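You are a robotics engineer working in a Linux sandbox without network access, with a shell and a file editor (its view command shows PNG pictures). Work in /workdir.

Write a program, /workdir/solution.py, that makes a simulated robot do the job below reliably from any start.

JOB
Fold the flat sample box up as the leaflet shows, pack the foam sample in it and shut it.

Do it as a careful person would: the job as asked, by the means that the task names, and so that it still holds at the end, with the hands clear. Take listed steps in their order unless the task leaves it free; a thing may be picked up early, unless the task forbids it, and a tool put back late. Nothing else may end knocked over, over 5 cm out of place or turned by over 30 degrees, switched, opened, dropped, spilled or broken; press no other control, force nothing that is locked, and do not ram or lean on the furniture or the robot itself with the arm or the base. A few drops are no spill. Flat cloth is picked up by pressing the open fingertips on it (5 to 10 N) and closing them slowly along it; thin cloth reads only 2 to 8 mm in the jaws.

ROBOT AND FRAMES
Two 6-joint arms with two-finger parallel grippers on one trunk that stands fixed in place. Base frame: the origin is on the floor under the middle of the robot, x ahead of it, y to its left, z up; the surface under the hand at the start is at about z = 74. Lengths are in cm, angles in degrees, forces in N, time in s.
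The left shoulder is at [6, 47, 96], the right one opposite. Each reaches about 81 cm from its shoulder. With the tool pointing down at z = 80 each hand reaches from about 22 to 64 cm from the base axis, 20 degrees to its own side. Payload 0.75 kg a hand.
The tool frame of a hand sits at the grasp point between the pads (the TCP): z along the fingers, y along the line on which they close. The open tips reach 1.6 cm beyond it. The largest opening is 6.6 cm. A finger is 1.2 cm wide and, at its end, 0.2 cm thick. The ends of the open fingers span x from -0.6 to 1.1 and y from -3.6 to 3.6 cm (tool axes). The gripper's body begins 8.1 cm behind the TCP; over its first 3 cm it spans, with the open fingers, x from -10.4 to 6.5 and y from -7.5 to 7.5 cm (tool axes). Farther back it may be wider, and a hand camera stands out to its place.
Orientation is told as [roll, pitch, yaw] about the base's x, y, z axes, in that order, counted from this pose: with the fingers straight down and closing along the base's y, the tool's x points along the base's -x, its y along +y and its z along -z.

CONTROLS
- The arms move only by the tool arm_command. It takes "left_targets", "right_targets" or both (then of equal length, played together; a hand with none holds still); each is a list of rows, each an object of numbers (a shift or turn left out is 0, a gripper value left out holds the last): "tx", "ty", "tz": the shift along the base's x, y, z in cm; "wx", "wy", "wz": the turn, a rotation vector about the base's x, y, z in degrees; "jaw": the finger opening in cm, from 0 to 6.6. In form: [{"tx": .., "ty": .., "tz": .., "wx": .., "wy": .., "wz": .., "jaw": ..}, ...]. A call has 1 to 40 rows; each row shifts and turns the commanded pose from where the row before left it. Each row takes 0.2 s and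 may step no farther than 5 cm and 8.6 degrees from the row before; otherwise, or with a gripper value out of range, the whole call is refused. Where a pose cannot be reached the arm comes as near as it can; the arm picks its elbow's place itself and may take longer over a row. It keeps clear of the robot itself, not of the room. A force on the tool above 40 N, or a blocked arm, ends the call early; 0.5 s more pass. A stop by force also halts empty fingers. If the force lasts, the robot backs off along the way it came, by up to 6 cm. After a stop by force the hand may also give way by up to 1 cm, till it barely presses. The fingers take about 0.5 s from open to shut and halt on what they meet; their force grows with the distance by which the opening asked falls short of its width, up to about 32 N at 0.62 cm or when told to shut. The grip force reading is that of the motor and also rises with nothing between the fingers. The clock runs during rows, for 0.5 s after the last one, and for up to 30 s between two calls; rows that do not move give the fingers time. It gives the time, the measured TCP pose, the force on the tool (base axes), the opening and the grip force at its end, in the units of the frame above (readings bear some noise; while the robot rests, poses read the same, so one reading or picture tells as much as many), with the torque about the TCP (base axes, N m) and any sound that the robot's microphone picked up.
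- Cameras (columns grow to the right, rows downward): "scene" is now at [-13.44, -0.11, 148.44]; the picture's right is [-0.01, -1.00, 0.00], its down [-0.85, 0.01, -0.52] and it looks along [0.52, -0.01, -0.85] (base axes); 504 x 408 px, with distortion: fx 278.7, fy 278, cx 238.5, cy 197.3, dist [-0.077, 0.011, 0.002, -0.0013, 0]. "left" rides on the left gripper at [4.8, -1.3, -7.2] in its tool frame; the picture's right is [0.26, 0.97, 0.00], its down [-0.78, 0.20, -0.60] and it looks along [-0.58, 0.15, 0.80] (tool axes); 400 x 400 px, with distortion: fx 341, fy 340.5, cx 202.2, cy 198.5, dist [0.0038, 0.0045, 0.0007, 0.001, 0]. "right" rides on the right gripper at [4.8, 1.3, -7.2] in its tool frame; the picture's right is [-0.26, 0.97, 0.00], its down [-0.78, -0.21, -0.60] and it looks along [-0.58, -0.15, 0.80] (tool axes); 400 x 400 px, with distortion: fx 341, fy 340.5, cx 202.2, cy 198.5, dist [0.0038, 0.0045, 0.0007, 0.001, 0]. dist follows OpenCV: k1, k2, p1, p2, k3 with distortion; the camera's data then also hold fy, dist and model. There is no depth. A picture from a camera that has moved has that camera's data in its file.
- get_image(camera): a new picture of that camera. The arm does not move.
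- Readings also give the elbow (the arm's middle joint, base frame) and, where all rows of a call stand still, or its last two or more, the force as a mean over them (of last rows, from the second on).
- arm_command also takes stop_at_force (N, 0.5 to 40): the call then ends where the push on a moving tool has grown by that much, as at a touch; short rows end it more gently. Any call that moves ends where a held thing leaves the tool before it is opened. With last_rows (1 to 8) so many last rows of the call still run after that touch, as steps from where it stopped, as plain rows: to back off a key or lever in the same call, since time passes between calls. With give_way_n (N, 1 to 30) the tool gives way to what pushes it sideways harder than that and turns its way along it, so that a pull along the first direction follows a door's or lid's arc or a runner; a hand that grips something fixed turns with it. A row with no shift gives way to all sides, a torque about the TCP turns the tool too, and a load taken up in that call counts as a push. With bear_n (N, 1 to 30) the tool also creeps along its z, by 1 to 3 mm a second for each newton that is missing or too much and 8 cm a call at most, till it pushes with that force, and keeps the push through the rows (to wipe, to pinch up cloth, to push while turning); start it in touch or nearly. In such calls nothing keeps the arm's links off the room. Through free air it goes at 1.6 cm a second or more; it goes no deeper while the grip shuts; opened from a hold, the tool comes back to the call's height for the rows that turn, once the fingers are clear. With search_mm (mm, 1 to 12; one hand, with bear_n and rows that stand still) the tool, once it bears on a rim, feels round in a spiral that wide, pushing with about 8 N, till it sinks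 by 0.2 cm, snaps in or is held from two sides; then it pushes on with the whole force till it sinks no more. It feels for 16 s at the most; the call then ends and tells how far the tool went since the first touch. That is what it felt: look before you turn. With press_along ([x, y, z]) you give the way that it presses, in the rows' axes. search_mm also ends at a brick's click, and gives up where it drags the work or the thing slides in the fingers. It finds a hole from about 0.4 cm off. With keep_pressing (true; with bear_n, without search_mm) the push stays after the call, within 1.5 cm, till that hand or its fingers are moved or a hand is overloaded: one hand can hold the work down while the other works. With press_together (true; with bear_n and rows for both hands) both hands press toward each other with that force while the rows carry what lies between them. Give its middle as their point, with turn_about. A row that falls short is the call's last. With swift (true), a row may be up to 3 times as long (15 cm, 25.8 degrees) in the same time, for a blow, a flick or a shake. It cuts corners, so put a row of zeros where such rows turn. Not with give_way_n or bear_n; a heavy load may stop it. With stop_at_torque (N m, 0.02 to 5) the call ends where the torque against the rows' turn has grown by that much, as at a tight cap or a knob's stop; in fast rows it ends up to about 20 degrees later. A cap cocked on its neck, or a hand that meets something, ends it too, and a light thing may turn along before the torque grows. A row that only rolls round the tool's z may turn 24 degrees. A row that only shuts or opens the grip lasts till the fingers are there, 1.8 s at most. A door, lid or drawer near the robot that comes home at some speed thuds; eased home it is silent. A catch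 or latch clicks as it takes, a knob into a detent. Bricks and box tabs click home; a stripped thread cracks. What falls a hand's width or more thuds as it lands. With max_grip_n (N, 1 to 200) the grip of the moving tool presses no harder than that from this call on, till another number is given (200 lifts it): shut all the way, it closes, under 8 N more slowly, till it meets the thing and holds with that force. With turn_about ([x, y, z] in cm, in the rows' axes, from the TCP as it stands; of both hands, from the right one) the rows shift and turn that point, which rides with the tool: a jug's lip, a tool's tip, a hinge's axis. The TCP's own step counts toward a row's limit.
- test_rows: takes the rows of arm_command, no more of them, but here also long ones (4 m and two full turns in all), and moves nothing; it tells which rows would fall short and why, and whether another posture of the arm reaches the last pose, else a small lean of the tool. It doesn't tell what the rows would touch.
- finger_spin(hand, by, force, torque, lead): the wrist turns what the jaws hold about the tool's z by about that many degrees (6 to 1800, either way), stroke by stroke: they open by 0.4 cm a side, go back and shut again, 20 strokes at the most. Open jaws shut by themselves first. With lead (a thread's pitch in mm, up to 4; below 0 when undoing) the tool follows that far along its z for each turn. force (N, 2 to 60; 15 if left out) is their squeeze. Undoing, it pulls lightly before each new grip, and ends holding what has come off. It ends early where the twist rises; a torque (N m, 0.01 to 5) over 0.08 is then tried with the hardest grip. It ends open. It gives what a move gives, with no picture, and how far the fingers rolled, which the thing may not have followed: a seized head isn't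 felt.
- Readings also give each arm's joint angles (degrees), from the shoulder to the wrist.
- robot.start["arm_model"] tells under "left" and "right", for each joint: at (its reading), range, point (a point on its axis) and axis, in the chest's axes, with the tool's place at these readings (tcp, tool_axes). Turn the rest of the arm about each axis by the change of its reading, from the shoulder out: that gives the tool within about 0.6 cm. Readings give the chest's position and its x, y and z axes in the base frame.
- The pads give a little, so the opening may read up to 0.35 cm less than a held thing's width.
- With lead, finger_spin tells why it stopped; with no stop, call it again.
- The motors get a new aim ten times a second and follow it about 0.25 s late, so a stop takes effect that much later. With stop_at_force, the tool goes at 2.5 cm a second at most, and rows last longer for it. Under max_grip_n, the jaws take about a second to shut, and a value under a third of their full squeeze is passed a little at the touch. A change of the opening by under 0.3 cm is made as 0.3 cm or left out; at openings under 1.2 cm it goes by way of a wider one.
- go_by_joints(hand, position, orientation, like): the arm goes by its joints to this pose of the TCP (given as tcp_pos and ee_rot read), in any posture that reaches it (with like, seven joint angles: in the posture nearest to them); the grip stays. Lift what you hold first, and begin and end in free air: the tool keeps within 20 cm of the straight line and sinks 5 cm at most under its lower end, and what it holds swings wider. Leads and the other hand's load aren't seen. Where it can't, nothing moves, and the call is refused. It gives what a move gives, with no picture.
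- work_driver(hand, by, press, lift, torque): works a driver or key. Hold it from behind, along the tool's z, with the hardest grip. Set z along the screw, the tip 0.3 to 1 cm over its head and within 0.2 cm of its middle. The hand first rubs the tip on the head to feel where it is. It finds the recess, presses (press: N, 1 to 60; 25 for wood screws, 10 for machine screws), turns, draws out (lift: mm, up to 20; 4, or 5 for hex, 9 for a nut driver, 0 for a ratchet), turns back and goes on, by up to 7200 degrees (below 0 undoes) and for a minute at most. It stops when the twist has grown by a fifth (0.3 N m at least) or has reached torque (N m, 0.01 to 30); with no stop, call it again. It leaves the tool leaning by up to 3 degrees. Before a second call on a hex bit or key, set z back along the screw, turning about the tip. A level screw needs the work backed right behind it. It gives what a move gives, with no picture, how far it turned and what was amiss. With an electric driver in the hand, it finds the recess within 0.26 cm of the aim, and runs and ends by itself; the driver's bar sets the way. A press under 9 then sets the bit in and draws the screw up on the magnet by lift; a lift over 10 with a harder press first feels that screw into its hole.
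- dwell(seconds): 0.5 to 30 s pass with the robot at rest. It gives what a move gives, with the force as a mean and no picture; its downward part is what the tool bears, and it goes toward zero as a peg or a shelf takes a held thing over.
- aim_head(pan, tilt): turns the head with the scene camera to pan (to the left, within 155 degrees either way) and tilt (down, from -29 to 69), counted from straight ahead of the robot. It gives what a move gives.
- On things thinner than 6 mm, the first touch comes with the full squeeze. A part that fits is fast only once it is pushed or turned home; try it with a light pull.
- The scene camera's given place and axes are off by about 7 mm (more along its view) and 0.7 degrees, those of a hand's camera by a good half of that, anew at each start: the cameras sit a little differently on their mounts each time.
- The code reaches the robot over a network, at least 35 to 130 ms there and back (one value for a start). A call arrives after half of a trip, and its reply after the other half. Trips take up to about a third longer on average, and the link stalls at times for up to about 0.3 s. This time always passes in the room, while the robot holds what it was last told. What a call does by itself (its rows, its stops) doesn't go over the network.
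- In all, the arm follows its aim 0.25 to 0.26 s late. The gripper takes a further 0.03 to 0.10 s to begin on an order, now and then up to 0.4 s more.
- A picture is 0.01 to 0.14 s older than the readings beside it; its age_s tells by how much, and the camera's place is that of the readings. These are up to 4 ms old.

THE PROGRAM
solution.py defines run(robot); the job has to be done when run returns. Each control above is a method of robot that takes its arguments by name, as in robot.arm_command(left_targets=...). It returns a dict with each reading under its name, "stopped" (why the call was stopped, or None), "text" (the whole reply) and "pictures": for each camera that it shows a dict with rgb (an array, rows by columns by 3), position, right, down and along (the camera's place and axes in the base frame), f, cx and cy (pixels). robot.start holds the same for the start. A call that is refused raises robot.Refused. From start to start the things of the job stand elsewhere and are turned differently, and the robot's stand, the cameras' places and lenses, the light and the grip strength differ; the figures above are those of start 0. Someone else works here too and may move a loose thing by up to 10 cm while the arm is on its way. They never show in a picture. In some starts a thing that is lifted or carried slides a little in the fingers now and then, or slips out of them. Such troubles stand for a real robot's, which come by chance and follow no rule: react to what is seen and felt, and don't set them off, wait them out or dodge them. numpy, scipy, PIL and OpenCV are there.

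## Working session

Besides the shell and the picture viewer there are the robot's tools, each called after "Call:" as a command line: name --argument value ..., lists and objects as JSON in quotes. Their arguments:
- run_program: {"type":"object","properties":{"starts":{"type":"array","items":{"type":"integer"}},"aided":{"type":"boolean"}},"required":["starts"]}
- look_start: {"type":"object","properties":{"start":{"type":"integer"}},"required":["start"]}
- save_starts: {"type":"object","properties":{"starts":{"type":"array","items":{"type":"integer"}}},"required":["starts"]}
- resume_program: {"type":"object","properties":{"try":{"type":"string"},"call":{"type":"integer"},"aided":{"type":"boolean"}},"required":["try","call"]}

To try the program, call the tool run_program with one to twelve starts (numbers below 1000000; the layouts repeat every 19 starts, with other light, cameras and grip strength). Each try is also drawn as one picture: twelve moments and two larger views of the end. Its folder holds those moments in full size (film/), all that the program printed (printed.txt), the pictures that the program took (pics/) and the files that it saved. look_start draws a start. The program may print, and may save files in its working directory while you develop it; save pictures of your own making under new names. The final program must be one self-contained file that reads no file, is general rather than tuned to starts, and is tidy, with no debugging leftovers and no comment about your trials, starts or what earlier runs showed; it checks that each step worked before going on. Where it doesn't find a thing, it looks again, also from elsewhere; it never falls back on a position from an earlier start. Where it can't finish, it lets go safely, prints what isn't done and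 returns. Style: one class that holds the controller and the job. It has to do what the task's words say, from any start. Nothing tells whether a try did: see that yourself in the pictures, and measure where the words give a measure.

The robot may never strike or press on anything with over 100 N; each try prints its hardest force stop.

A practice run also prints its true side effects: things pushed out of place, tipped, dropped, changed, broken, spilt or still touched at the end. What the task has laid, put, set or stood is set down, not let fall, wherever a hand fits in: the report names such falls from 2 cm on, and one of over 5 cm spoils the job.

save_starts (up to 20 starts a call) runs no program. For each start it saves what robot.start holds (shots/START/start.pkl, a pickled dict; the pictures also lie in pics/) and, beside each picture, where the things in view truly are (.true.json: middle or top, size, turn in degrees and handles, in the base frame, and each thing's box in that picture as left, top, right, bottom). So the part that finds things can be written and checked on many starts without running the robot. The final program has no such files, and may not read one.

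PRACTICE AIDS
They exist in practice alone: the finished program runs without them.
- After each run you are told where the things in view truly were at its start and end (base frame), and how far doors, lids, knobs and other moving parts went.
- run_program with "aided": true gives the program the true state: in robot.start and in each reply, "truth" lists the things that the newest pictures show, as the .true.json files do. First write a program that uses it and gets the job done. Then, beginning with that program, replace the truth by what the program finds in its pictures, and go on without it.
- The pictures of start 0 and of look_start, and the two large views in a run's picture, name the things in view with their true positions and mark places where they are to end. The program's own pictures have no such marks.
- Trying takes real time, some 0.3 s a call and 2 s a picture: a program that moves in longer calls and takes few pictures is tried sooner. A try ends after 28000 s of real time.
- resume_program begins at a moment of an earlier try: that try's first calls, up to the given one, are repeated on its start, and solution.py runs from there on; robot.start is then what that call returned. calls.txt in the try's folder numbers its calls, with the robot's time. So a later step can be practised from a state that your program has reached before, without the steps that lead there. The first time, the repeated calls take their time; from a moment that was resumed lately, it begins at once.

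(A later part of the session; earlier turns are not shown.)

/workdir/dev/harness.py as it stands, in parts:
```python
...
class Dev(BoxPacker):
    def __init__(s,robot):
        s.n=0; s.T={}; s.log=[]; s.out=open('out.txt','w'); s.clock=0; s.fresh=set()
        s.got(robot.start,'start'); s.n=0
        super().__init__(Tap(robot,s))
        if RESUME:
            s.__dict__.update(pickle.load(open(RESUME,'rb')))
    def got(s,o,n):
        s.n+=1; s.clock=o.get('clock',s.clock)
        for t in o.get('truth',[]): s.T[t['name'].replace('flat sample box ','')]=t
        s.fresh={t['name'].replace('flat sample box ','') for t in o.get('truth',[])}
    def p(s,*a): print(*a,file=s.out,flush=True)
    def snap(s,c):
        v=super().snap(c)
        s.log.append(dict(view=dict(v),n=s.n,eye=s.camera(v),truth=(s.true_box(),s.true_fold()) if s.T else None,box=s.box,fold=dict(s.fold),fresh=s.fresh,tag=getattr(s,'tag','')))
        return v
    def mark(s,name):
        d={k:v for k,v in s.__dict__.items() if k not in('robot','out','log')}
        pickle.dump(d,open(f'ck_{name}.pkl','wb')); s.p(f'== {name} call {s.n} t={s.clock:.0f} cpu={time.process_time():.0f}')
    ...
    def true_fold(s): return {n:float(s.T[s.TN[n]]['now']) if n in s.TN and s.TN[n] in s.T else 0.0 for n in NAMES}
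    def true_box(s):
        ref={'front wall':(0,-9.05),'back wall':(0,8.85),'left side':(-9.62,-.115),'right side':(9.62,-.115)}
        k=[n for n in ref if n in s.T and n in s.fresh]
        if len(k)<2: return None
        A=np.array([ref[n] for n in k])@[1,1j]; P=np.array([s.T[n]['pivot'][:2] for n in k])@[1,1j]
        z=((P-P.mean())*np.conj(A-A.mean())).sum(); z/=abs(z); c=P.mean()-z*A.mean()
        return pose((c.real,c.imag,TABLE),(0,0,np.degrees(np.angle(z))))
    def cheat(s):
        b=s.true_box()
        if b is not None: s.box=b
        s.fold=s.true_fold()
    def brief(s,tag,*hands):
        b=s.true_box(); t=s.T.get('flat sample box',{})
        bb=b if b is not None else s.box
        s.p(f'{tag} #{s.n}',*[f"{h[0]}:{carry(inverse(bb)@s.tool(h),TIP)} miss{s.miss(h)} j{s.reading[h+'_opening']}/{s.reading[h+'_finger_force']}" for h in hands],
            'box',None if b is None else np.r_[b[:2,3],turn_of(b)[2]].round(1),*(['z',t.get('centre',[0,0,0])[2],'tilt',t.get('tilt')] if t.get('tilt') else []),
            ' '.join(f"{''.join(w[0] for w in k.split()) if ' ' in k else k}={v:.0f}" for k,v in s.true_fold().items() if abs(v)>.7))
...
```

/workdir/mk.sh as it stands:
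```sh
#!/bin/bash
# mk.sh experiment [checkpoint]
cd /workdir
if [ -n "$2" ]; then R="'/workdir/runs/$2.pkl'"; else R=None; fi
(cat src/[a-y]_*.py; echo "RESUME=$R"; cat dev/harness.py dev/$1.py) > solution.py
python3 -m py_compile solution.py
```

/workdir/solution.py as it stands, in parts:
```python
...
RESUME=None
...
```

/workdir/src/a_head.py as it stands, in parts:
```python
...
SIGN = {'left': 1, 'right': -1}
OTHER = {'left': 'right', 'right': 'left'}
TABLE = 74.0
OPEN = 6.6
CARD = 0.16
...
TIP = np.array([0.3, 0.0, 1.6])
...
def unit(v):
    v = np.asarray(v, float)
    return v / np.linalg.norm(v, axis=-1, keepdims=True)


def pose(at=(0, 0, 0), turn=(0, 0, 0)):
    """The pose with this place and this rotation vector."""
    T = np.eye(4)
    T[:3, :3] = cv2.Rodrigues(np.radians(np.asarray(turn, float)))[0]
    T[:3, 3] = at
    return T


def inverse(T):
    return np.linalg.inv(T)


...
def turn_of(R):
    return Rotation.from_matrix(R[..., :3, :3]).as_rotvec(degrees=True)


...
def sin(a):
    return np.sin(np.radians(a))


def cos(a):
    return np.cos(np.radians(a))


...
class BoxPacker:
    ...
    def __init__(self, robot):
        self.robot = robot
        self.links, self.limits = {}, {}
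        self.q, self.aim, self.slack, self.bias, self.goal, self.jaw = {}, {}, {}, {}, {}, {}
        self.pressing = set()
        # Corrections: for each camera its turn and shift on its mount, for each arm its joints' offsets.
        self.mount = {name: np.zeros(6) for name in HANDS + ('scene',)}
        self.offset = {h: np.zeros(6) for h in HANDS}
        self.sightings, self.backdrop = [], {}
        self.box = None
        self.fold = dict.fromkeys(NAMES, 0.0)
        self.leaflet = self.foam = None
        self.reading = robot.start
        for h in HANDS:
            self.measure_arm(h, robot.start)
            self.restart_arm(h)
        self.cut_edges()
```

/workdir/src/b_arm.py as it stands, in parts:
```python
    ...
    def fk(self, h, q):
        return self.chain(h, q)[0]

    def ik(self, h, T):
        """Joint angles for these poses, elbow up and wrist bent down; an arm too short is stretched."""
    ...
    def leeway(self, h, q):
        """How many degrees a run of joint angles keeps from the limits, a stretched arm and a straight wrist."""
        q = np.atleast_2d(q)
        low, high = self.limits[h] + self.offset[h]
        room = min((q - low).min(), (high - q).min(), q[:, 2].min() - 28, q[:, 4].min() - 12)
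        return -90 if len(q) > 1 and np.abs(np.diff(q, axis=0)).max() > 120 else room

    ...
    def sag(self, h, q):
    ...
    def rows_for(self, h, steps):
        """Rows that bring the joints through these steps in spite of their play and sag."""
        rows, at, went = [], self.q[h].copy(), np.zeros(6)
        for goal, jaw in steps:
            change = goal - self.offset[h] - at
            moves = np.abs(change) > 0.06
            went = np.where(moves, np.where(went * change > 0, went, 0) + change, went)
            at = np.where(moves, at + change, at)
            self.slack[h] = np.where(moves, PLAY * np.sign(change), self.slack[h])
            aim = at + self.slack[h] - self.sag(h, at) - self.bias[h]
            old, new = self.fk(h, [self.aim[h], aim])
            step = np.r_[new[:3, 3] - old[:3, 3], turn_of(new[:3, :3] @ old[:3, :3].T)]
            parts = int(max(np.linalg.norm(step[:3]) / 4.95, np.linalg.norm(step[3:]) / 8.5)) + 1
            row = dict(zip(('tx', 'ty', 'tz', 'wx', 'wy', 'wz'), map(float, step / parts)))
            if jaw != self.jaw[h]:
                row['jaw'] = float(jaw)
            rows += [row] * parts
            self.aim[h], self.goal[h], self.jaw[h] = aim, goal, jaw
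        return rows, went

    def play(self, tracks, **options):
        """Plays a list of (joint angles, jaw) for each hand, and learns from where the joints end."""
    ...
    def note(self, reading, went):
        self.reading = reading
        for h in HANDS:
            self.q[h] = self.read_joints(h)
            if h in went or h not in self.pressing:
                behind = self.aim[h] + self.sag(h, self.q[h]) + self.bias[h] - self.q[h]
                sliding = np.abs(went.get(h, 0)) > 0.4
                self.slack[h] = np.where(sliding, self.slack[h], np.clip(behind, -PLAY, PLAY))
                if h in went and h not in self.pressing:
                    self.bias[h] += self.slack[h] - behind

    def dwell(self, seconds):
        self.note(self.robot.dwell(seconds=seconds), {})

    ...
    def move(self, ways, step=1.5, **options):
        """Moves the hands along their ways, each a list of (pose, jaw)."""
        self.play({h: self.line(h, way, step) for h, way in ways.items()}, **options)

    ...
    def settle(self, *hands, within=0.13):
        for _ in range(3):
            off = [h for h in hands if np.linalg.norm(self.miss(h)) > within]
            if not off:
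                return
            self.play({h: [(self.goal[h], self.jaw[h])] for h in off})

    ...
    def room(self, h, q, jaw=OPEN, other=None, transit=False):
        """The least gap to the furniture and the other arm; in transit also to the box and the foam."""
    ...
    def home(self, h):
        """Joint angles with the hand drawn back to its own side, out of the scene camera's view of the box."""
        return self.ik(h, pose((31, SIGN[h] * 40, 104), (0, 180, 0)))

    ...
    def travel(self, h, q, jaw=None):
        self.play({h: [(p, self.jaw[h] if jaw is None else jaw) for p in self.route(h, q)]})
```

```bash
cd /workdir; cat runs/010_start4/out.txt
```

```text
[36.  5.] [ 0.  0. 12.]
True
scene #3 box None 
left 8 [-0.63 -0.27  0.37  1.68 -0.28  0.7 ] [-0.22  0.22  0.25 -0.25  0.26  0.28] [36.13  4.3 ] 10.296481885857839 miss [-0.2  -0.31  0.05]
right 15 [-1.32 -0.38  0.09  2.38  3.64  2.33] [ 0.13 -0.15 -0.08  0.07 -0.1  -0.92] [35.62  4.1 ] 9.443572083730022 miss [-0.26  1.09  0.2 ]
cal #36 l:[ 0.62 36.18 28.82] miss[ 0.21 -0.2  -0.44] j6.61/0.1 r:[-13.31 -42.61  28.38] miss[0.04 0.05 0.02] j6.61/0.0 box [36.2  4.2 10.2] 
{'left': array([-0.1 , -0.31,  0.44,  1.74, -0.19,  0.38]), 'right': array([-1.32, -0.38,  0.09,  2.38,  3.64,  2.33])} {'left': array([-0.18,  0.15,  0.21, -0.22,  0.27,  0.24]), 'right': array([ 0.13, -0.15, -0.08,  0.07, -0.1 , -0.92]), 'scene': array([ 0.03,  0.61,  0.85, -0.19,  0.19,  0.47])} [35.62  4.1 ] 9.443572083730022
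== cal call 36 t=95 cpu=7
leeway 15.225461158905219 5.449424090080441
over #37 l:[-0.56 -0.16  2.72] miss[-0.01  0.13  0.28] j6.61/0.1 box [36.2  4.2 10.2] 
settled #39 l:[-0.62  0.05  2.96] miss[ 0.08 -0.07  0.04] j6.61/0.0 box [36.2  4.2 10.2] 
  z=1 #40 l:[-0.6  -0.24  1.23] miss[ 0.01  0.22 -0.23] j6.61/0.0 box [36.2  4.2 10.2] 
  z=-0.3 #41 l:[-0.42 -0.3   0.42] miss[-0.32  0.42 -0.72] j6.61/0.0 box [36.3  4.1 10.4] 
  z=-1.0 #42 l:[-0.39 -0.34  0.38] miss[-0.46  0.62 -1.38] j6.61/0.1 box [36.4  3.9 10.4] 
  z=1 #43 l:[-0.5   0.03  1.16] miss[-0.18  0.11 -0.16] j6.61/0.0 box [36.3  4.1 10.4] 
leeway 32.69054384126194 7.05719287831474
over #45 l:[7.67 8.23 3.01] miss[-0.17 -0.23 -0.01] j6.61/0.0 box [36.3  4.1 10.4] 
settled #46 l:[7.47 8.1  2.91] miss[ 0.01 -0.06  0.09] j6.61/0.0 box [36.3  4.1 10.4] 
  z=1 #47 l:[7.3  8.17 0.81] miss[ 0.19 -0.1   0.19] j6.61/0.0 box [36.3  4.1 10.4] 
  z=-0.3 #48 l:[7.34 8.16 0.79] miss[-0.2   0.23 -1.09] j6.61/0.0 box [36.7  3.7 10.4] 
  z=-1.0 #49 l:[7.31 8.18 0.8 ] miss[-0.49  0.51 -1.8 ] j6.61/0.1 box [37.   3.4 10.4] 
  z=1 #50 l:[7.14 8.33 1.16] miss[-0.04  0.11 -0.16] j6.61/0.0 box [36.8  3.7 10.7] 
leeway 3.4292686090040903 3.353045606270287
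over #52 l:[-6.97  4.85  2.93] miss[ 0.02 -0.08  0.07] j6.61/0.2 box [36.8  3.7 10.7] 
settled #52 l:[-6.97  4.85  2.93] miss[ 0.02 -0.08  0.07] j6.61/0.2 box [36.8  3.7 10.7] 
  z=1 #53 l:[-6.85  4.83  0.91] miss[-0.1  -0.09  0.09] j6.61/0.1 box [36.8  3.7 10.7] 
  z=-0.3 #54 l:[-6.88  4.72  0.48] miss[-0.25  0.35 -0.78] j6.61/0.1 box [36.9  3.3 10.6] 
  z=-1.0 #55 l:[-6.89  4.76  0.44] miss[-0.36  0.68 -1.44] j6.61/0.1 box [37.1  3.  11. ] 
  z=1 #56 l:[-7.07  5.13  0.95] miss[0.08 0.06 0.05] j6.61/0.0 box [36.9  3.3 10.9] 
leeway 21.09001391325379 4.248463715615062
over #59 r:[-0.99  0.83  2.38] miss[-0.12  0.17  0.62] j6.61/0.1 box [36.9  3.3 10.9] 
settled #60 r:[-1.1   1.05  3.06] miss[ 0.02 -0.03 -0.06] j6.61/0.0 box [36.9  3.3 10.9] 
  z=1 #61 r:[-1.14  0.91  0.96] miss[0.04 0.12 0.04] j6.61/0.0 box [36.9  3.3 10.9] 
  z=-0.3 #62 r:[-1.19  0.87  0.47] miss[-0.12 -0.25 -0.77] j6.61/0.1 box [37.1  3.7 11. ] 
  z=-1.0 #63 r:[-1.19  0.88  0.48] miss[-0.22 -0.44 -1.48] j6.61/0.1 box [37.2  3.9 10.9] 
  z=1 #64 r:[-1.49  0.58  0.66] miss[0.16 0.11 0.34] j6.61/0.1 box [37.   3.7 11. ] 
leeway 12.536801381896638 7.057192878314768
over #66 r:[ 6.33 -7.56  2.92] miss[0.14 0.03 0.08] j6.61/0.0 box [37.   3.7 11. ] 
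settled #68 r:[ 6.48 -7.55  3.03] miss[-0.   -0.01 -0.03] j6.61/0.2 box [37.   3.7 11. ] 
  z=1 #69 r:[ 6.48 -7.53  1.12] miss[-0.   -0.03 -0.12] j6.61/0.1 box [37.   3.7 11. ] 
  z=-0.3 #70 r:[ 6.49 -7.55  0.91] miss[-0.23 -0.3  -1.21] j6.61/0.0 box [37.2  4.  11.2] 
  z=-1.0 #71 r:[ 6.49 -7.59  0.88] miss[-0.34 -0.37 -1.88] j6.61/0.0 box [37.3  4.1 11.2] 
  z=1 #72 r:[ 6.23 -7.84  0.98] miss[-0.03  0.05  0.02] j6.61/0.0 box [37.3  4.  11. ] 
leeway 19.172277970574978 4.294932789576137
over #74 r:[-7.79 -3.58  3.09] miss[ 0.07  0.2  -0.09] j6.61/0.1 box [37.3  4.  11. ] 
settled #77 r:[-7.76 -3.38  3.01] miss[ 0.08 -0.01 -0.01] j6.61/0.1 box [37.3  4.  11. ] 
  z=1 #78 r:[-7.47 -3.46  0.86] miss[-0.23  0.02  0.14] j6.61/0.1 box [37.3  4.  11. ] 
  z=-0.3 #79 r:[-7.29 -3.18  0.49] miss[-0.36 -0.43 -0.79] j6.61/0.1 box [37.3  4.1 10.9] 
  z=-1.0 #80 r:[-7.3  -3.22  0.48] miss[-0.46 -0.69 -1.48] j6.61/0.0 box [37.4  4.4 10.9] 
  z=1 #81 r:[-7.45 -3.38  1.51] miss[-0.24 -0.31 -0.51] j6.61/0.0 box [37.3  4.2 10.9] 
end 83 173.2
```

```bash
cd /workdir; python3 - <<'E'
s=open('/workdir/src/a_head.py').read()
s=s.replace("        self.pressing = set()\n","        # For the hands that bear on something: by how many degrees the shoulder is aimed too low.\n        self.pressing = {}\n")
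open('/workdir/src/a_head.py','w').write(s)
s=open('/workdir/src/b_arm.py').read()
s=s.replace("            aim = at + self.slack[h] - self.sag(h, at) - self.bias[h]\n","            aim = at + self.slack[h] - self.sag(h, at) - self.bias[h]\n            aim[1] += self.pressing.get(h, 0)\n")
open('/workdir/src/b_arm.py','w').write(s)
s=open('/workdir/dev/harness.py').read()
s=s.replace("        return pose((c.real,c.imag,TABLE),(0,0,np.degrees(np.angle(z))))","        return getattr(s,'G',np.eye(4))@pose((c.real,c.imag,TABLE),(0,0,np.degrees(np.angle(z))))")
s=s.replace("            s.__dict__.update(pickle.load(open(RESUME,'rb')))","            s.__dict__.update(pickle.load(open(RESUME,'rb'))); s.pressing=dict(s.pressing or {})")
open('/workdir/dev/harness.py','w').write(s)
E
cat > src/d_hand.py <<'E'
    # ------------------------------------------------------------------ handling

    @staticmethod
    def stance(at, point, across, jaw=OPEN, finger=0):
        """(pose, jaw) with the tool pointing this way and its jaws closing along across.

        With finger 0 the spot midway between the fingertips is at the given place; with 1 or -1
        the inner edge of the fingertip on that side of across.
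        """
        y = unit(across)
        z = unit(point - y * (y @ point))
        T = np.eye(4)
        T[:3, :3] = np.transpose([np.cross(y, z), y, z])
        T[:3, 3] = np.asarray(at, float) - T[:3, :3] @ (TIP + [0, finger * jaw / 2, 0])
        return T, jaw

    def placed(self, way, flip):
        """A way in the box's frame as one in the room, if need be with the two fingers swapped."""
        swap = pose((2 * TIP[0], 0, 0), (0, 0, 180)) if flip else np.eye(4)
        return [(self.box @ T @ swap, jaw) for T, jaw in way]

    def merit(self, h, way, other=None):
        q = self.ik(h, [T for T, _ in way])
        return min(self.leeway(h, q) / 4, self.room(h, q, other=other))

    def best_flip(self, h, way):
        return max((0, 1), key=lambda flip: self.merit(h, self.placed(way, flip)))

    def go(self, h, way, flip, step=1.5, **options):
        self.move({h: self.placed(way, flip)}, step, **options)

    def reach(self, h, stance, flip):
        (T, jaw), = self.placed([stance], flip)
        self.travel(h, self.ik(h, T), jaw)

    def hold(self, h, at, point, across, push=0.9):
        """Bears on the card with both fingertips."""
        sole = CARD + 0.48 * np.hypot(*unit(point)[:2])
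        way = [self.stance((*at, sole + z), point, across) for z in (7, 1, 0)]
        flip = self.best_flip(h, way)
        self.reach(h, way[0], flip)
        self.go(h, way[1:2], flip, 2.5)
        self.settle(h)
        self.pressing[h] = 0
        self.go(h, way[2:], flip, 0.6)
        self.pressing[h] = push
        self.play({h: [(self.goal[h], OPEN)]})

    def lift_off(self, h, by=7):
        self.pressing.pop(h, None)
        self.move({h: [(pose((0, 0, by)) @ self.fk(h, self.goal[h]), self.jaw[h])]}, 2.5)

E
cat > dev/x2.py <<'E'
def side(d,h,s,y,chisel,pre,lean=25,over=152):
    name='far side' if s>0 else 'near side'
    across=np.array([s*cos(chisel),0,-sin(chisel)]); point=np.array([-s*sin(chisel)*cos(lean),-SIGN[h]*sin(lean),-cos(chisel)*cos(lean)])
    sole=0.48*sin(lean)+0.2*max(0,sin(chisel))
    S=lambda u,z:d.stance((s*(9.62+u),y,z+sole),point,across,OPEN,1)
    arc=lambda r,a:S(r*cos(a),r*sin(a))
    L=5.16
    flip=d.best_flip(h,[S(L+.8,0),arc(4,90),arc(4,over)]); d.p('flip',flip,[d.merit(h,d.placed([w],flip)) for w in [S(L+.8,0),arc(4,90),arc(4,over)]])
    d.reach(h,S(L+.8,5),flip); d.go(h,[S(L+.8,.8)],flip); d.settle(h); d.cheat()
    d.pressing[h]=.2; d.go(h,[S(L+.8,0)],flip,.5); d.brief('down',h)
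    d.go(h,[S(L-pre,0)],flip,.5); d.brief('in',h)
    d.pressing[h]=0
    for a in (10,20,30,45):
        d.go(h,[arc(L-pre,a)],flip,.5); d.brief(f'  {a}',h)
    d.pressing.pop(h); d.cheat()
    d.go(h,[arc(4,a) for a in (55,70,90)],flip,1); d.brief('90',h)
    d.go(h,[arc(4,a) for a in (110,130,over-2)],flip,1); d.brief('over',h); d.snap('scene')
    d.dwell(5); d.brief('held',h)
    d.go(h,[arc(4,110),arc(4.5,70),S(2.5,8)],flip,2); d.brief('free',h)
def main(d):
    d.G=d.box@inverse(d.true_box())
    d.hold('right',(-2,-5),np.array([0,sin(25),-cos(25)]),(1,0,0)); d.brief('hold','right')
    side(d,'left',1,3,8,.5)
    d.lift_off('right'); d.cheat()
    d.hold('right',(2,-5),np.array([0,sin(25),-cos(25)]),(1,0,0)); d.brief('hold','right')
    side(d,'left',-1,3,0,.5)
    d.lift_off('right'); d.snap('left'); d.snap('right'); d.snap('scene'); d.brief('end'); d.mark('sides')
E
./mk.sh x2 010_start4/ck_cal; sed -n 34,38p runs/010_start4/calls.txt
```

```text
34 93.5 s arm_command
35 94.7 s arm_command
36 94.7 s get_image
37 101.0 s arm_command
38 101.7 s arm_command
```

Call:
resume_program --try "010_start4" --call 36 --aided true

```text
start 4: the program ran to its end; ended at 164 s after 44 calls; force stops 0; side effects: none; picture: runs/011_start4/film.png
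truly, at the start (base frame, cm): flat sample box middle [36.2, 4.1, 74.1], turned 10.0 degrees; foam sample middle [36.8, -24.4, 75.7], turned 47.0 degrees; flat sample box inside top [36.2, 4.3, 74.2], turned 10.0 degrees; flat sample box inner wall middle [39.2, -12.8, 74.1], turned to -0.0 degrees (shut 90.0, open 0.0); flat sample box left front ear middle [26.2, -9.5, 74.1], turned to -0.0 degrees (shut 90.0, open 0.0); flat sample box wall top middle [38.7, -10.0, 74.1], turned to -0.0 degrees (shut 90.0, open 0.0); flat sample box front wall middle [38.2, -7.3, 74.1], turned to -0.0 degrees (shut 90.0, open 0.0); flat sample box back wall middle [34.1, 15.5, 74.1], turned to -0.0 degrees (shut 90.0, open 0.0); flat sample box left back ear middle [22.2, 13.3, 74.1], turned to 0.0 degrees (shut 90.0, open 0.0); flat sample box lid middle [32.1, 26.5, 74.1], turned to 0.0 degrees (shut 90.0, open 0.0); flat sample box right back ear middle [46.1, 17.6, 74.1], turned to 0.0 degrees (shut 90.0, open 0.0); flat sample box left side middle [24.2, 2.0, 74.1], turned to 0.0 degrees (shut 90.0, open 0.0); flat sample box left lid wing middle [20.9, 24.9, 74.1], turned to 0.0 degrees (shut 90.0, open 0.0); flat sample box right side middle [48.2, 6.3, 74.1], turned to 0.0 degrees (shut 90.0, open 0.0); flat sample box right front ear middle [50.2, -5.2, 74.1], turned to -0.0 degrees (shut 90.0, open 0.0); flat sample box right lid wing middle [43.2, 28.9, 74.1], turned to 0.0 degrees (shut 90.0, open 0.0)
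truly, at the end (base frame, cm): flat sample box middle [36.1, 4.0, 74.1], turned 10.0 degrees; foam sample middle [36.8, -24.4, 75.7], turned 47.0 degrees; flat sample box inside top [36.0, 4.2, 74.2], turned 10.0 degrees; flat sample box front wall middle [38.1, -7.3, 74.1], turned to 0.0 degrees (shut 90.0, open 0.0); flat sample box left side middle [24.0, 1.9, 74.1], turned to 0.0 degrees (shut 90.0, open 0.0); flat sample box wall top middle [38.6, -10.1, 74.1], turned to -0.0 degrees (shut 90.0, open 0.0); flat sample box left front ear middle [26.2, -9.6, 74.1], turned to 0.0 degrees (shut 90.0, open 0.0); flat sample box inner wall middle [39.1, -12.9, 74.1], turned to -0.0 degrees (shut 90.0, open 0.0); flat sample box right side middle [48.1, 6.2, 74.1], turned to 0.0 degrees (shut 90.0, open 0.0); flat sample box left back ear middle [22.0, 13.2, 74.1], turned to 0.0 degrees (shut 90.0, open 0.0); flat sample box back wall middle [34.0, 15.4, 74.1], turned to 0.0 degrees (shut 90.0, open 0.0); flat sample box right back ear middle [46.0, 17.5, 74.1], turned to 0.0 degrees (shut 90.0, open 0.0); flat sample box left lid wing middle [20.8, 24.8, 74.1], turned to 0.0 degrees (shut 90.0, open 0.0); flat sample box lid middle [32.0, 26.4, 74.1], turned to -0.0 degrees (shut 90.0, open 0.0); leaflet for the sample box middle [70.5, 5.5, 87.3], turned -93.0 degrees; flat sample box right lid wing middle [43.1, 28.8, 74.1], turned to 0.0 degrees (shut 90.0, open 0.0)
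truly, parts that move: flat sample box inner wall turns from 90 (shut) to 0 (open) degrees: -0 at the start, -0 to -0 on the way, -0 at the end; flat sample box left front ear turns from 90 (shut) to 0 (open) degrees: -0 at the start, -0 to -0 on the way, 0 at the end; flat sample box wall top turns from 90 (shut) to 0 (open) degrees: -0 at the start, -0 to -0 on the way, -0 at the end; flat sample box front wall turns from 90 (shut) to 0 (open) degrees: -0 at the start, -0 to -0 on the way, 0 at the end; flat sample box back wall turns from 90 (shut) to 0 (open) degrees: -0 at the start, -0 to -0 on the way, 0 at the end; flat sample box left back ear turns from 90 (shut) to 0 (open) degrees: 0 at the start, 0 to 0 on the way, 0 at the end; flat sample box lid turns from 90 (shut) to 0 (open) degrees: 0 at the start, 0 to 0 on the way, -0 at the end; flat sample box right back ear turns from 90 (shut) to 0 (open) degrees: 0 at the start, 0 to 0 on the way, 0 at the end
```

```bash
cd /workdir; cat $(ls -d runs/* | tail -1)/out.txt
```

```text
hold #40 r:[-1.9  -4.85  0.41] miss[-0.04 -0.2  -0.05] j6.61/0.0 box [35.6  4.1  9.4] 
flip 1 [np.float64(5.247914349815735), np.float64(6.974982978038125), np.float64(5.291573390561631)]
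down #45 l:[12.19  3.11  0.74] miss[ 0.13 -0.08 -0.05] j6.61/0.0 box [35.6  4.1  9.4] 
in #46 l:[11.56  3.05  0.93] miss[-0.48 -0.21 -0.24] j6.61/0.1 box [35.6  4.1  9.7] fs=2
  10 #47 l:[11.14  3.02  1.62] miss[-0.13 -0.12 -0.12] j6.61/0.2 box [35.6  4.1  9.7] 
  20 #48 l:[10.68  2.96  2.36] miss[ 0.09 -0.01 -0.07] j6.61/0.1 box [35.6  4.1  9.7] 
  30 #49 l:[10.31  2.94  3.18] miss[ 0.12  0.02 -0.16] j6.61/0.1 box [35.6  4.1  9.7] 
  45 #50 l:[9.6  2.89 4.17] miss[ 0.08  0.06 -0.19] j6.61/0.0 box [35.6  4.1  9.7] 
90 #51 l:[6.13 2.97 4.93] miss[ 0.21  0.07 -0.24] j6.61/0.0 box [35.6  4.1  9.7] 
over #52 l:[3.08 3.12 2.64] miss[-0.17 -0.15  0.05] j6.61/0.0 box [35.6  4.1  9.7] 
held #54 l:[2.96 3.19 2.46] miss[-0.04 -0.2   0.23] j6.61/0.1 box [35.6  4.1  9.7] 
free #55 l:[9.15 2.9  8.71] miss[-0.31  0.05 -0.02] j6.61/0.0 box [35.6  4.1  9.7] 
hold #60 r:[ 2.23 -4.8   0.47] miss[-0.19 -0.26 -0.11] j6.61/0.1 box [35.5  4.   9.6] 
flip 1 [np.float64(-1.7195828923839822), np.float64(2.2859406925887082), np.float64(2.4138135073615663)]
down #66 l:[-12.01   3.02   5.47] miss[-0.26 -0.07 -5.27] j6.57/0.1 box [35.5  4.   9.6] 
in #67 l:[-11.15   2.32   6.11] miss[ 0.05  0.7  -5.91] j6.61/0.1 box [35.5  4.   9.6] 
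  10 #68 l:[-10.93   0.45   7.53] miss[-0.41  2.52 -6.52] j6.61/0.1 box [35.5  4.   9.6] 
  20 #69 l:[-11.08  -0.49   8.22] miss[-0.21  3.5  -6.43] j6.61/0.0 box [35.5  4.   9.6] 
  30 #70 l:[-10.57  -2.18   9.79] miss[-0.65  5.14 -7.25] j6.61/0.2 box [35.5  4.   9.6] 
  45 #71 l:[-10.12  -3.48  10.85] miss[-0.58  6.47 -7.36] j6.61/0.1 box [35.5  4.   9.6] 
90 #72 l:[-7.99 -3.52  9.59] miss[ 0.56  6.71 -5.39] j6.61/0.1 box [35.5  4.   9.6] 
over #73 l:[-6.81  3.43  5.54] miss[ 3.97  0.23 -3.34] j6.61/0.2 box [35.5  4.   9.6] 
held #75 l:[-6.83  3.56  5.42] miss[ 4.01  0.11 -3.21] j6.61/0.1 box [35.5  4.   9.6] 
free #76 l:[-8.96 -3.49  8.32] miss[-0.95  6.43 -0.12] j6.61/0.1 box [35.5  4.   9.6] 
end #80 box [35.5  4.   9.6] 
== sides call 80 t=163 cpu=1
end 80 163.4
```

```bash
cd /workdir; python3 - <<'E'
s=open('/workdir/dev/harness.py').read()
s=s.replace("        s.n+=1; s.clock","        print(s.n+1,n,o.get('text','').split('truth')[0][:1500],file=s.txt,flush=True)\n        s.n+=1; s.clock").replace("s.clock=0;","s.clock=0; s.txt=open('texts.txt','w');").replace("('robot','out','log')","('robot','out','log','txt')")
open('/workdir/dev/harness.py','w').write(s)
s=open('/workdir/src/b_arm.py').read()
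s=s.replace("self.bias[h] += self.slack[h] - behind","self.bias[h] = np.clip(self.bias[h] + self.slack[h] - behind, -1.2, 1.2)")
open('/workdir/src/b_arm.py','w').write(s)
E
cat > dev/x3.py <<'E'
import re
def side(d,h,s,y,chisel,pre,lean=25,press=.3,step=.5):
    across=np.array([s*cos(chisel),0,-sin(chisel)]); point=np.array([-s*sin(chisel)*cos(lean),-SIGN[h]*sin(lean),-cos(chisel)*cos(lean)])
    sole=0.48*sin(lean)+0.2*max(0,sin(chisel))
    S=lambda u,z:d.stance((s*(9.62+u),y,z+sole),point,across,OPEN,1)
    arc=lambda r,a:S(r*cos(a),r*sin(a))
    L=5.16; d.p('--- chisel',chisel,'pre',pre,'lean',lean,'press',press,'step',step)
    flip=1
    d.go(h,[S(L+1.5,2.5),S(L+.8,.8)],flip); d.settle(h); d.cheat()
    d.pressing[h]=press; d.go(h,[S(L+.8,0),S(L-pre,0)],flip,.5); d.brief('in',h)
    d.pressing[h]=0
    d.go(h,[arc(L-pre,9)],flip,step); d.brief(f'  9',h); a=d.true_fold()['far side']
    d.go(h,[arc(L-pre,0)],flip,.5) if a>3 else None
    d.pressing.pop(h); d.go(h,[S(L+1.5,1.5)],flip); d.brief('  out')
def main(d):
    d.G=d.box@inverse(d.true_box())
    h='left'
    for ch,lean,flip,z in ((0,25,1,0),(0,25,0,0),(0,0,1,0),(-15,25,1,0),(-15,0,1,0),(0,25,1,4),(0,0,1,4)):
        across=np.array([-cos(ch),0,-sin(ch)]); point=np.array([sin(ch)*cos(lean),-sin(lean),-cos(ch)*cos(lean)])
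        T=d.stance((30,6,74.3+z),point,across,OPEN,1)[0]@(pose((.6,0,0),(0,0,180)) if flip else np.eye(4))
        A=d.fk(h,d.aim[h]); v=turn_of(T[:3,:3]@A[:3,:3].T); sh=T[:3,3]-A[:3,3]
        rows=[dict(tx=sh[0],ty=sh[1],wx=v[0],wy=v[1],wz=v[2]),dict(tz=sh[2])]+[dict(tx=-.5)]*30
        o=d.robot.test_rows(left_targets=rows); d.p(ch,lean,flip,z,o['text'][:200]); d.p('   ',np.array([d.room(h,d.ik(h,pose((-.5*k,0,0))@T)) for k in range(8,28,2)]))
    d.hold('right',(-2,-5),np.array([0,sin(25),-cos(25)]),(1,0,0),1.2); d.brief('hold','right')
    d.reach(h,d.stance((16,3,5),np.array([0,-.4,-.9]),(1,0,0),OPEN,1),1)
    for ch,pre,lean,press,step in ((0,.5,25,.5,.5),(0,.9,25,.5,.5),(0,.9,25,.5,.15),(15,.9,25,.5,.5),(-15,.9,25,.5,.5),(0,.5,0,.5,.5),(0,.9,0,.5,.5),(0,1.3,25,.5,.5),(15,1.3,25,.5,.5)):
        side(d,h,1,3,ch,pre,lean,press,step)
E
./mk.sh x3 010_start4/ck_cal
```

```text
(no output)
```

Call:
resume_program --try "010_start4" --call 36 --aided true

```text
start 4: the program ran to its end; ended at 177 s after 70 calls; force stops 0; side effects: sample box is still touched; picture: runs/012_start4/film.png
truly, at the start (base frame, cm): flat sample box middle [36.2, 4.1, 74.1], turned 10.0 degrees; foam sample middle [36.8, -24.4, 75.7], turned 47.0 degrees; flat sample box inside top [36.2, 4.3, 74.2], turned 10.0 degrees; flat sample box inner wall middle [39.2, -12.8, 74.1], turned to -0.0 degrees (shut 90.0, open 0.0); flat sample box left front ear middle [26.2, -9.5, 74.1], turned to -0.0 degrees (shut 90.0, open 0.0); flat sample box wall top middle [38.7, -10.0, 74.1], turned to -0.0 degrees (shut 90.0, open 0.0); flat sample box front wall middle [38.2, -7.3, 74.1], turned to -0.0 degrees (shut 90.0, open 0.0); flat sample box back wall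 middle [34.1, 15.5, 74.1], turned to -0.0 degrees (shut 90.0, open 0.0); flat sample box left back ear middle [22.2, 13.3, 74.1], turned to 0.0 degrees (shut 90.0, open 0.0); flat sample box lid middle [32.1, 26.5, 74.1], turned to 0.0 degrees (shut 90.0, open 0.0); flat sample box right back ear middle [46.1, 17.6, 74.1], turned to 0.0 degrees (shut 90.0, open 0.0); flat sample box left side middle [24.2, 2.0, 74.1], turned to 0.0 degrees (shut 90.0, open 0.0); flat sample box left lid wing middle [20.9, 24.9, 74.1], turned to 0.0 degrees (shut 90.0, open 0.0); flat sample box right side middle [48.2, 6.3, 74.1], turned to 0.0 degrees (shut 90.0, open 0.0); flat sample box right front ear middle [50.2, -5.2, 74.1], turned to -0.0 degrees (shut 90.0, open 0.0); flat sample box right lid wing middle [43.2, 28.9, 74.1], turned to 0.0 degrees (shut 90.0, open 0.0)
truly, at the end (base frame, cm): flat sample box middle [35.8, 4.6, 74.1], turned 13.0 degrees; foam sample middle [36.8, -24.4, 75.7], turned 47.0 degrees; flat sample box inside top [35.8, 4.7, 74.2], turned 13.0 degrees; flat sample box right side middle [47.7, 7.4, 74.2], turned to 1.3 degrees (shut 90.0, open 0.0); flat sample box front wall middle [38.4, -6.7, 74.1], turned to 0.3 degrees (shut 90.0, open 0.0); flat sample box right back ear middle [45.1, 18.5, 74.2], turned to 0.2 degrees (shut 90.0, open 0.0); flat sample box wall top middle [39.0, -9.4, 74.1], turned to -0.0 degrees (shut 90.0, open 0.0); flat sample box inner wall middle [39.6, -12.2, 74.1], turned to -0.0 degrees (shut 90.0, open 0.0); flat sample box left side middle [23.9, 1.9, 74.1], turned to 0.2 degrees (shut 90.0, open 0.0); flat sample box left front ear middle [26.5, -9.5, 74.1], turned to 0.1 degrees (shut 90.0, open 0.0);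 flat sample box right front ear middle [50.3, -4.0, 74.2], turned to 0.7 degrees (shut 90.0, open 0.0); flat sample box back wall middle [33.2, 15.9, 74.1], turned to 0.0 degrees (shut 90.0, open 0.0); flat sample box right lid wing middle [41.6, 29.7, 74.1], turned to 0.0 degrees (shut 90.0, open 0.0); flat sample box left back ear middle [21.3, 13.1, 74.1], turned to 0.3 degrees (shut 90.0, open 0.0); leaflet for the sample box middle [70.5, 5.5, 87.3], turned -93.0 degrees; flat sample box lid middle [30.7, 26.8, 74.1], turned to -0.0 degrees (shut 90.0, open 0.0)
truly, parts that move: flat sample box inner wall turns from 90 (shut) to 0 (open) degrees: -0 at the start, -0 to -0 on the way, -0 at the end; flat sample box left front ear turns from 90 (shut) to 0 (open) degrees: -0 at the start, -0 to 0.1 on the way, 0.1 at the end; flat sample box wall top turns from 90 (shut) to 0 (open) degrees: -0 at the start, -0 to -0 on the way, -0 at the end; flat sample box front wall turns from 90 (shut) to 0 (open) degrees: -0 at the start, -0 to 0.3 on the way, 0.3 at the end; flat sample box back wall turns from 90 (shut) to 0 (open) degrees: -0 at the start, -0 to 0.1 on the way, 0 at the end; flat sample box left back ear turns from 90 (shut) to 0 (open) degrees: 0 at the start, 0 to 0.3 on the way, 0.3 at the end; flat sample box lid turns from 90 (shut) to 0 (open) degrees: 0 at the start, -0.1 to 0 on the way, -0 at the end; flat sample box right back ear turns from 90 (shut) to 0 (open) degrees: 0 at the start, 0 to 0.2 on the way, 0.2 at the end
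```

```bash
cd /workdir; cat $(ls -d runs/* | tail -1)/out.txt | sed 's/j6.6[0-9]*\/[0-9.]*//'
```

```text
0 25 1 0 left hand would fall short: row 19, 20, 21, 22, 23, 24, 25, 26, 27, 28, 29, 30, 31, 32 (row 19: the arm would meet the robot's body; short by 0.6 cm and 0.0 degrees; no clear posture reaches the last 
    [ 4.48  3.49  2.51  1.54  0.58 -0.34 -1.16 -1.62 -2.09 -2.09]
0 25 0 0 left hand would fall short: row 19, 20, 21, 22, 23, 24, 25, 26, 27, 28, 29, 30, 31, 32 (row 19: the arm would meet the robot's body; short by 0.5 cm and 0.0 degrees; no clear posture reaches the last 
    [ 4.45  3.46  2.47  1.48  0.51 -0.44 -1.33 -1.87 -2.09 -2.09]
0 0 1 0 left hand would fall short: row 19, 20, 21, 22, 23, 24, 25, 26, 27, 28, 29, 30, 31, 32 (row 19: the arm would meet the robot's body; short by 0.6 cm and 0.0 degrees; no clear posture reaches the last 
    [ 4.68  3.72  2.78  1.86  0.99  0.2  -0.42 -1.3  -2.09 -2.09]
-15 25 1 0 left hand would fall short: row 23, 24, 25, 26, 27, 28, 29, 30, 31, 32 (row 23: the arm would meet the robot's body; short by 0.3 cm and 0.0 degrees; no clear posture reaches the last pose from here)
    [ 3.47  3.47  3.47  3.47  3.25  2.27  1.27  0.27 -0.73 -1.73]
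-15 0 1 0 left hand would fall short: row 25, 26, 27, 28, 29, 30, 31, 32 (row 25: the arm would meet the robot's body; short by 0.7 cm and 0.0 degrees; no clear posture reaches the last pose from here)
    [ 6.22  6.22  5.43  4.43  3.43  2.43  1.43  0.43 -0.57 -1.57]
0 25 1 4 left hand would fall short: row 22, 23, 24, 25, 26, 27, 28, 29, 30, 31, 32 (row 22: the arm would meet the robot's body; short by 0.5 cm and 0.0 degrees; no clear posture reaches the last pose from he
    [ 5.74  4.74  3.75  2.75  1.77  0.79 -0.17 -1.04 -1.4  -1.44]
0 0 1 4 left hand would fall short: row 23, 24, 25, 26, 27, 28, 29, 30, 31, 32 (row 23: the arm would meet the robot's body; short by 0.8 cm and 0.0 degrees; no clear posture reaches the last pose from here)
    [ 5.81  4.83  3.85  2.88  1.92  0.99  0.13 -0.57 -1.22 -1.44]
hold #47 r:[-2.05 -4.88  0.44] miss[ 0.04 -0.17 -0.07] j6.57/0.0 box [35.7  4.2  9.3] 
--- chisel 0 pre 0.5 lean 25 press 0.5 step 0.5
in #53 l:[11.46  3.04  0.41] miss[-0.46 -0.11 -0.21] j6.57/0.0 box [35.8  4.3  9.3] 
  9 #54 l:[10.94  2.96  0.97] miss[-0.02  0.04 -0.04]  box [35.8  4.3  9.3] 
  out #55 box [35.8  4.3  9.3] 
--- chisel 0 pre 0.9 lean 25 press 0.5 step 0.5
in #59 l:[11.14  3.16  0.43] miss[-0.54 -0.24 -0.22] j6.57/0.0 box [35.8  4.3  9.1] 
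  9 #60 l:[10.43  3.1   0.81] miss[ 0.1  -0.1   0.06]  box [35.8  4.3  9.1] 
  out #61 box [35.8  4.3  9.1] 
--- chisel 0 pre 0.9 lean 25 press 0.5 step 0.15
in #64 l:[11.3   3.17  0.44] miss[-0.69 -0.29 -0.24] j6.57/0.0 box [35.8  4.3  9.1] 
  9 #65 l:[10.57  3.09  0.68] miss[-0.02 -0.1   0.19]  box [35.8  4.3  9.1] 
  out #66 box [35.8  4.3  9.1] 
--- chisel 15 pre 0.9 lean 25 press 0.5 step 0.5
in #69 l:[11.66  3.18  1.1 ] miss[-0.87 -0.45  0.01]  box [35.8  4.4  9.4] 
  9 #70 l:[11.65  3.19  1.72] miss[-0.81 -0.54  0.05]  box [35.7  4.4  9.7] fs=7
  out #72 box [35.6  4.4 10.2] 
--- chisel -15 pre 0.9 lean 25 press 0.5 step 0.5
in #77 l:[12.86  3.01  1.3 ] miss[-2.13 -0.4  -1.95] j6.31/0.1 box [35.6  4.4 10.2] 
  9 #78 l:[12.85  3.36  1.3 ] miss[-1.74 -0.96 -1.28] j6.35/0.1 box [35.3  4.5 11.1] 
  out #79 box [35.3  4.4 11.3] 
--- chisel 0 pre 0.5 lean 0 press 0.5 step 0.5
in #84 l:[11.47  3.16  0.24] miss[-0.45 -0.25 -0.24] j6.57/0.0 box [35.4  4.4 10.9] 
  9 #85 l:[10.82  3.11  0.54] miss[ 0.12 -0.08  0.19]  box [35.4  4.4 10.9] 
  out #86 box [35.4  4.4 10.9] 
--- chisel 0 pre 0.9 lean 0 press 0.5 step 0.5
in #91 l:[11.33  3.38  0.21] miss[-0.67 -0.51 -0.21] j6.54/0.0 box [35.4  4.4 10.9] 
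  9 #92 l:[10.53  3.13  0.57] miss[ 0.02 -0.13  0.09]  box [35.4  4.4 10.9] 
  out #93 box [35.4  4.4 10.9] 
--- chisel 0 pre 1.3 lean 25 press 0.5 step 0.5
in #98 l:[10.77  3.13  0.46] miss[-0.56 -0.24 -0.25] j6.57/0.2 box [35.4  4.4 10.8] 
  9 #99 l:[10.21  3.    0.8 ] miss[-0.07 -0.02  0.01]  box [35.4  4.4 10.8] 
  out #100 box [35.4  4.4 10.8] 
--- chisel 15 pre 1.3 lean 25 press 0.5 step 0.5
in #103 l:[11.66  3.05  1.11] miss[-1.09 -0.59  0.  ]  box [35.3  4.5 11.8] 
  9 #104 l:[11.56  3.07  1.84] miss[-1.   -0.66 -0.13]  box [35.2  4.6 12. ] fs=8
  out #106 box [35.2  4.6 12.1] fs=1
end 106 176.7
```

```bash
cd /workdir; cat > dev/x2.py <<'E'
def side(d,h,s,y,chisel,pre,lean=20,over=150,release=False):
    name='far side' if s>0 else 'near side'
    across=np.array([s*cos(chisel),0,-sin(chisel)]); point=np.array([-s*sin(chisel)*cos(lean),-SIGN[h]*sin(lean),-cos(chisel)*cos(lean)])
    sole=0.48*sin(lean)+0.2*max(0,sin(chisel))
    S=lambda u,z:d.stance((s*(9.62+u),y,z+sole),point,across,OPEN,1)
    up=np.array([0,-SIGN[h]*sin(lean),-cos(lean)])
    V=lambda r,a:d.stance((s*(9.62+r*cos(a)),y,r*sin(a)+sole),up,(s,0,0),OPEN,1)
    arc=lambda r,a:S(r*cos(a),r*sin(a))
    L=5.16
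    flip=d.best_flip(h,[S(L+.8,0),arc(4,90),V(4,over)]); d.p('flip',flip,np.array([d.merit(h,d.placed([w],flip)) for w in [S(L+.8,0),arc(4,90),V(4,over)]]))
    d.reach(h,S(L+.8,5),flip)
    for k in range(2):
        d.go(h,[S(L+.8,3),S(L+.8,.8)],flip); d.settle(h); d.cheat()
        d.pressing[h]=.4; d.go(h,[S(L+.8,0),S(L-pre,0)],flip,.5); d.brief('in',h)
        d.pressing[h]=0
        for a in (10,20,30,45):
            d.go(h,[arc(L-pre,a)],flip,.5); d.brief(f'  {a}',h)
        d.pressing.pop(h); d.cheat()
        if d.fold[name]>30: break
    if release: d.lift_off(OTHER[h],3); d.brief('holder off')
    d.go(h,[arc(4,a) for a in (55,70,90)],flip,1); d.brief('90',h)
    d.go(h,[V(4,a) for a in (110,130,over-2)],flip,1); d.brief('over',h); d.snap('scene')
    d.dwell(5); d.brief('held',h)
    d.go(h,[V(4,110),V(4.5,70),V(8,75)],flip,2); d.brief('free',h)
def main(d):
    d.G=d.box@inverse(d.true_box())
    d.hold('right',(-2,-3),np.array([0,sin(25),-cos(25)]),(1,0,0),1.2); d.brief('hold','right')
    side(d,'left',1,3,18,.9)
    d.move({'left':[(pose((0,8,5))@d.fk('left',d.goal['left']),OPEN)]})
    B=pose((40.5,0,TABLE),(0,0,18)); T=B@inverse(d.box)@d.fk('right',d.goal['right'])
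    d.move({'right':[(T,OPEN)]},.8); d.brief('dragged','right')
    d.lift_off('right'); d.cheat(); d.brief('off'); d.travel('right',d.home('right'))
    d.hold('left',(2,1),np.array([0,-sin(25),-cos(25)]),(1,0,0),1.2); d.brief('hold','left')
    side(d,'right',-1,-5,18,.9,release=True)
    d.snap('left'); d.snap('right'); d.snap('scene'); d.brief('end'); d.mark('sides')
E
./mk.sh x2 010_start4/ck_cal; cat > o.sh <<'E'
#!/bin/bash
r=$(ls -d /workdir/runs/* | tail -1); echo $r; cat $r/out.txt | sed 's/ j6.[56][0-9]*\/[0-9.]*//g; s/  */ /g; s/\[ /[/g; s/ \]/]/g'; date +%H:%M
E
chmod +x o.sh
```

```text
(no output)
```

Call:
resume_program --try "010_start4" --call 36 --aided true

```text
start 4: the program ran to its end; ended at 171 s after 39 calls; force stops 1, the hardest at 40 N; side effects: sample box is still touched; picture: runs/013_start4/film.png
truly, at the start (base frame, cm): flat sample box middle [36.2, 4.1, 74.1], turned 10.0 degrees; foam sample middle [36.8, -24.4, 75.7], turned 47.0 degrees; flat sample box inside top [36.2, 4.3, 74.2], turned 10.0 degrees; flat sample box inner wall middle [39.2, -12.8, 74.1], turned to -0.0 degrees (shut 90.0, open 0.0); flat sample box left front ear middle [26.2, -9.5, 74.1], turned to -0.0 degrees (shut 90.0, open 0.0); flat sample box wall top middle [38.7, -10.0, 74.1], turned to -0.0 degrees (shut 90.0, open 0.0); flat sample box front wall middle [38.2, -7.3, 74.1], turned to -0.0 degrees (shut 90.0, open 0.0); flat sample box back wall middle [34.1, 15.5, 74.1], turned to -0.0 degrees (shut 90.0, open 0.0); flat sample box left back ear middle [22.2, 13.3, 74.1], turned to 0.0 degrees (shut 90.0, open 0.0); flat sample box lid middle [32.1, 26.5, 74.1], turned to 0.0 degrees (shut 90.0, open 0.0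); flat sample box right back ear middle [46.1, 17.6, 74.1], turned to 0.0 degrees (shut 90.0, open 0.0); flat sample box left side middle [24.2, 2.0, 74.1], turned to 0.0 degrees (shut 90.0, open 0.0); flat sample box left lid wing middle [20.9, 24.9, 74.1], turned to 0.0 degrees (shut 90.0, open 0.0); flat sample box right side middle [48.2, 6.3, 74.1], turned to 0.0 degrees (shut 90.0, open 0.0); flat sample box right front ear middle [50.2, -5.2, 74.1], turned to -0.0 degrees (shut 90.0, open 0.0); flat sample box right lid wing middle [43.2, 28.9, 74.1], turned to 0.0 degrees (shut 90.0, open 0.0)
truly, at the end (base frame, cm): flat sample box middle [40.3, 0.8, 74.1], turned 15.0 degrees; foam sample middle [37.1, -25.5, 75.7], turned 38.0 degrees; flat sample box inside top [40.3, 0.9, 74.2], turned 15.0 degrees; flat sample box left side middle [28.5, -2.3, 74.1], turned to 0.2 degrees (shut 90.0, open 0.0); flat sample box left front ear middle [31.5, -13.5, 74.1], turned to 0.1 degrees (shut 90.0, open 0.0); flat sample box back wall middle [37.4, 12.0, 74.1], turned to 0.0 degrees (shut 90.0, open 0.0); flat sample box right side middle [52.1, 3.9, 74.1], turned to 0.3 degrees (shut 90.0, open 0.0); flat sample box front wall middle [43.2, -10.4, 74.1], turned to 0.0 degrees (shut 90.0, open 0.0); flat sample box right back ear middle [49.2, 15.0, 74.1], turned to 0.1 degrees (shut 90.0, open 0.0); flat sample box left back ear middle [25.6, 8.9, 74.1], turned to 0.2 degrees (shut 90.0, open 0.0); flat sample box wall top middle [43.9, -13.1, 74.1], turned to 0.0 degrees (shut 90.0, open 0.0); flat sample box right front ear middle [55.0, -7.4, 74.1], turned to 0.0 degrees (shut 90.0, open 0.0); flat sample box inner wall middle [44.6, -15.8, 74.1], turned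 to 0.0 degrees (shut 90.0, open 0.0); flat sample box lid middle [34.6, 22.8, 74.1], turned to -0.0 degrees (shut 90.0, open 0.0); flat sample box right lid wing middle [45.5, 26.1, 74.1], turned to 0.2 degrees (shut 90.0, open 0.0); flat sample box left lid wing middle [23.5, 20.4, 74.1], turned to 0.1 degrees (shut 90.0, open 0.0)
truly, parts that move: flat sample box inner wall turns from 90 (shut) to 0 (open) degrees: -0 at the start, -0 to -0 on the way, 0 at the end; flat sample box left front ear turns from 90 (shut) to 0 (open) degrees: -0 at the start, -0 to 0.1 on the way, 0.1 at the end; flat sample box wall top turns from 90 (shut) to 0 (open) degrees: -0 at the start, -0 to -0 on the way, 0 at the end; flat sample box front wall turns from 90 (shut) to 0 (open) degrees: -0 at the start, -0 to -0 on the way, 0 at the end; flat sample box back wall turns from 90 (shut) to 0 (open) degrees: -0 at the start, -0 to -0 on the way, 0 at the end; flat sample box left back ear turns from 90 (shut) to 0 (open) degrees: 0 at the start, 0 to 0.2 on the way, 0.2 at the end; flat sample box lid turns from 90 (shut) to 0 (open) degrees: 0 at the start, 0 to 0 on the way, -0 at the end; flat sample box right back ear turns from 90 (shut) to 0 (open) degrees: 0 at the start, 0 to 0.1 on the way, 0.1 at the end
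EXC
```

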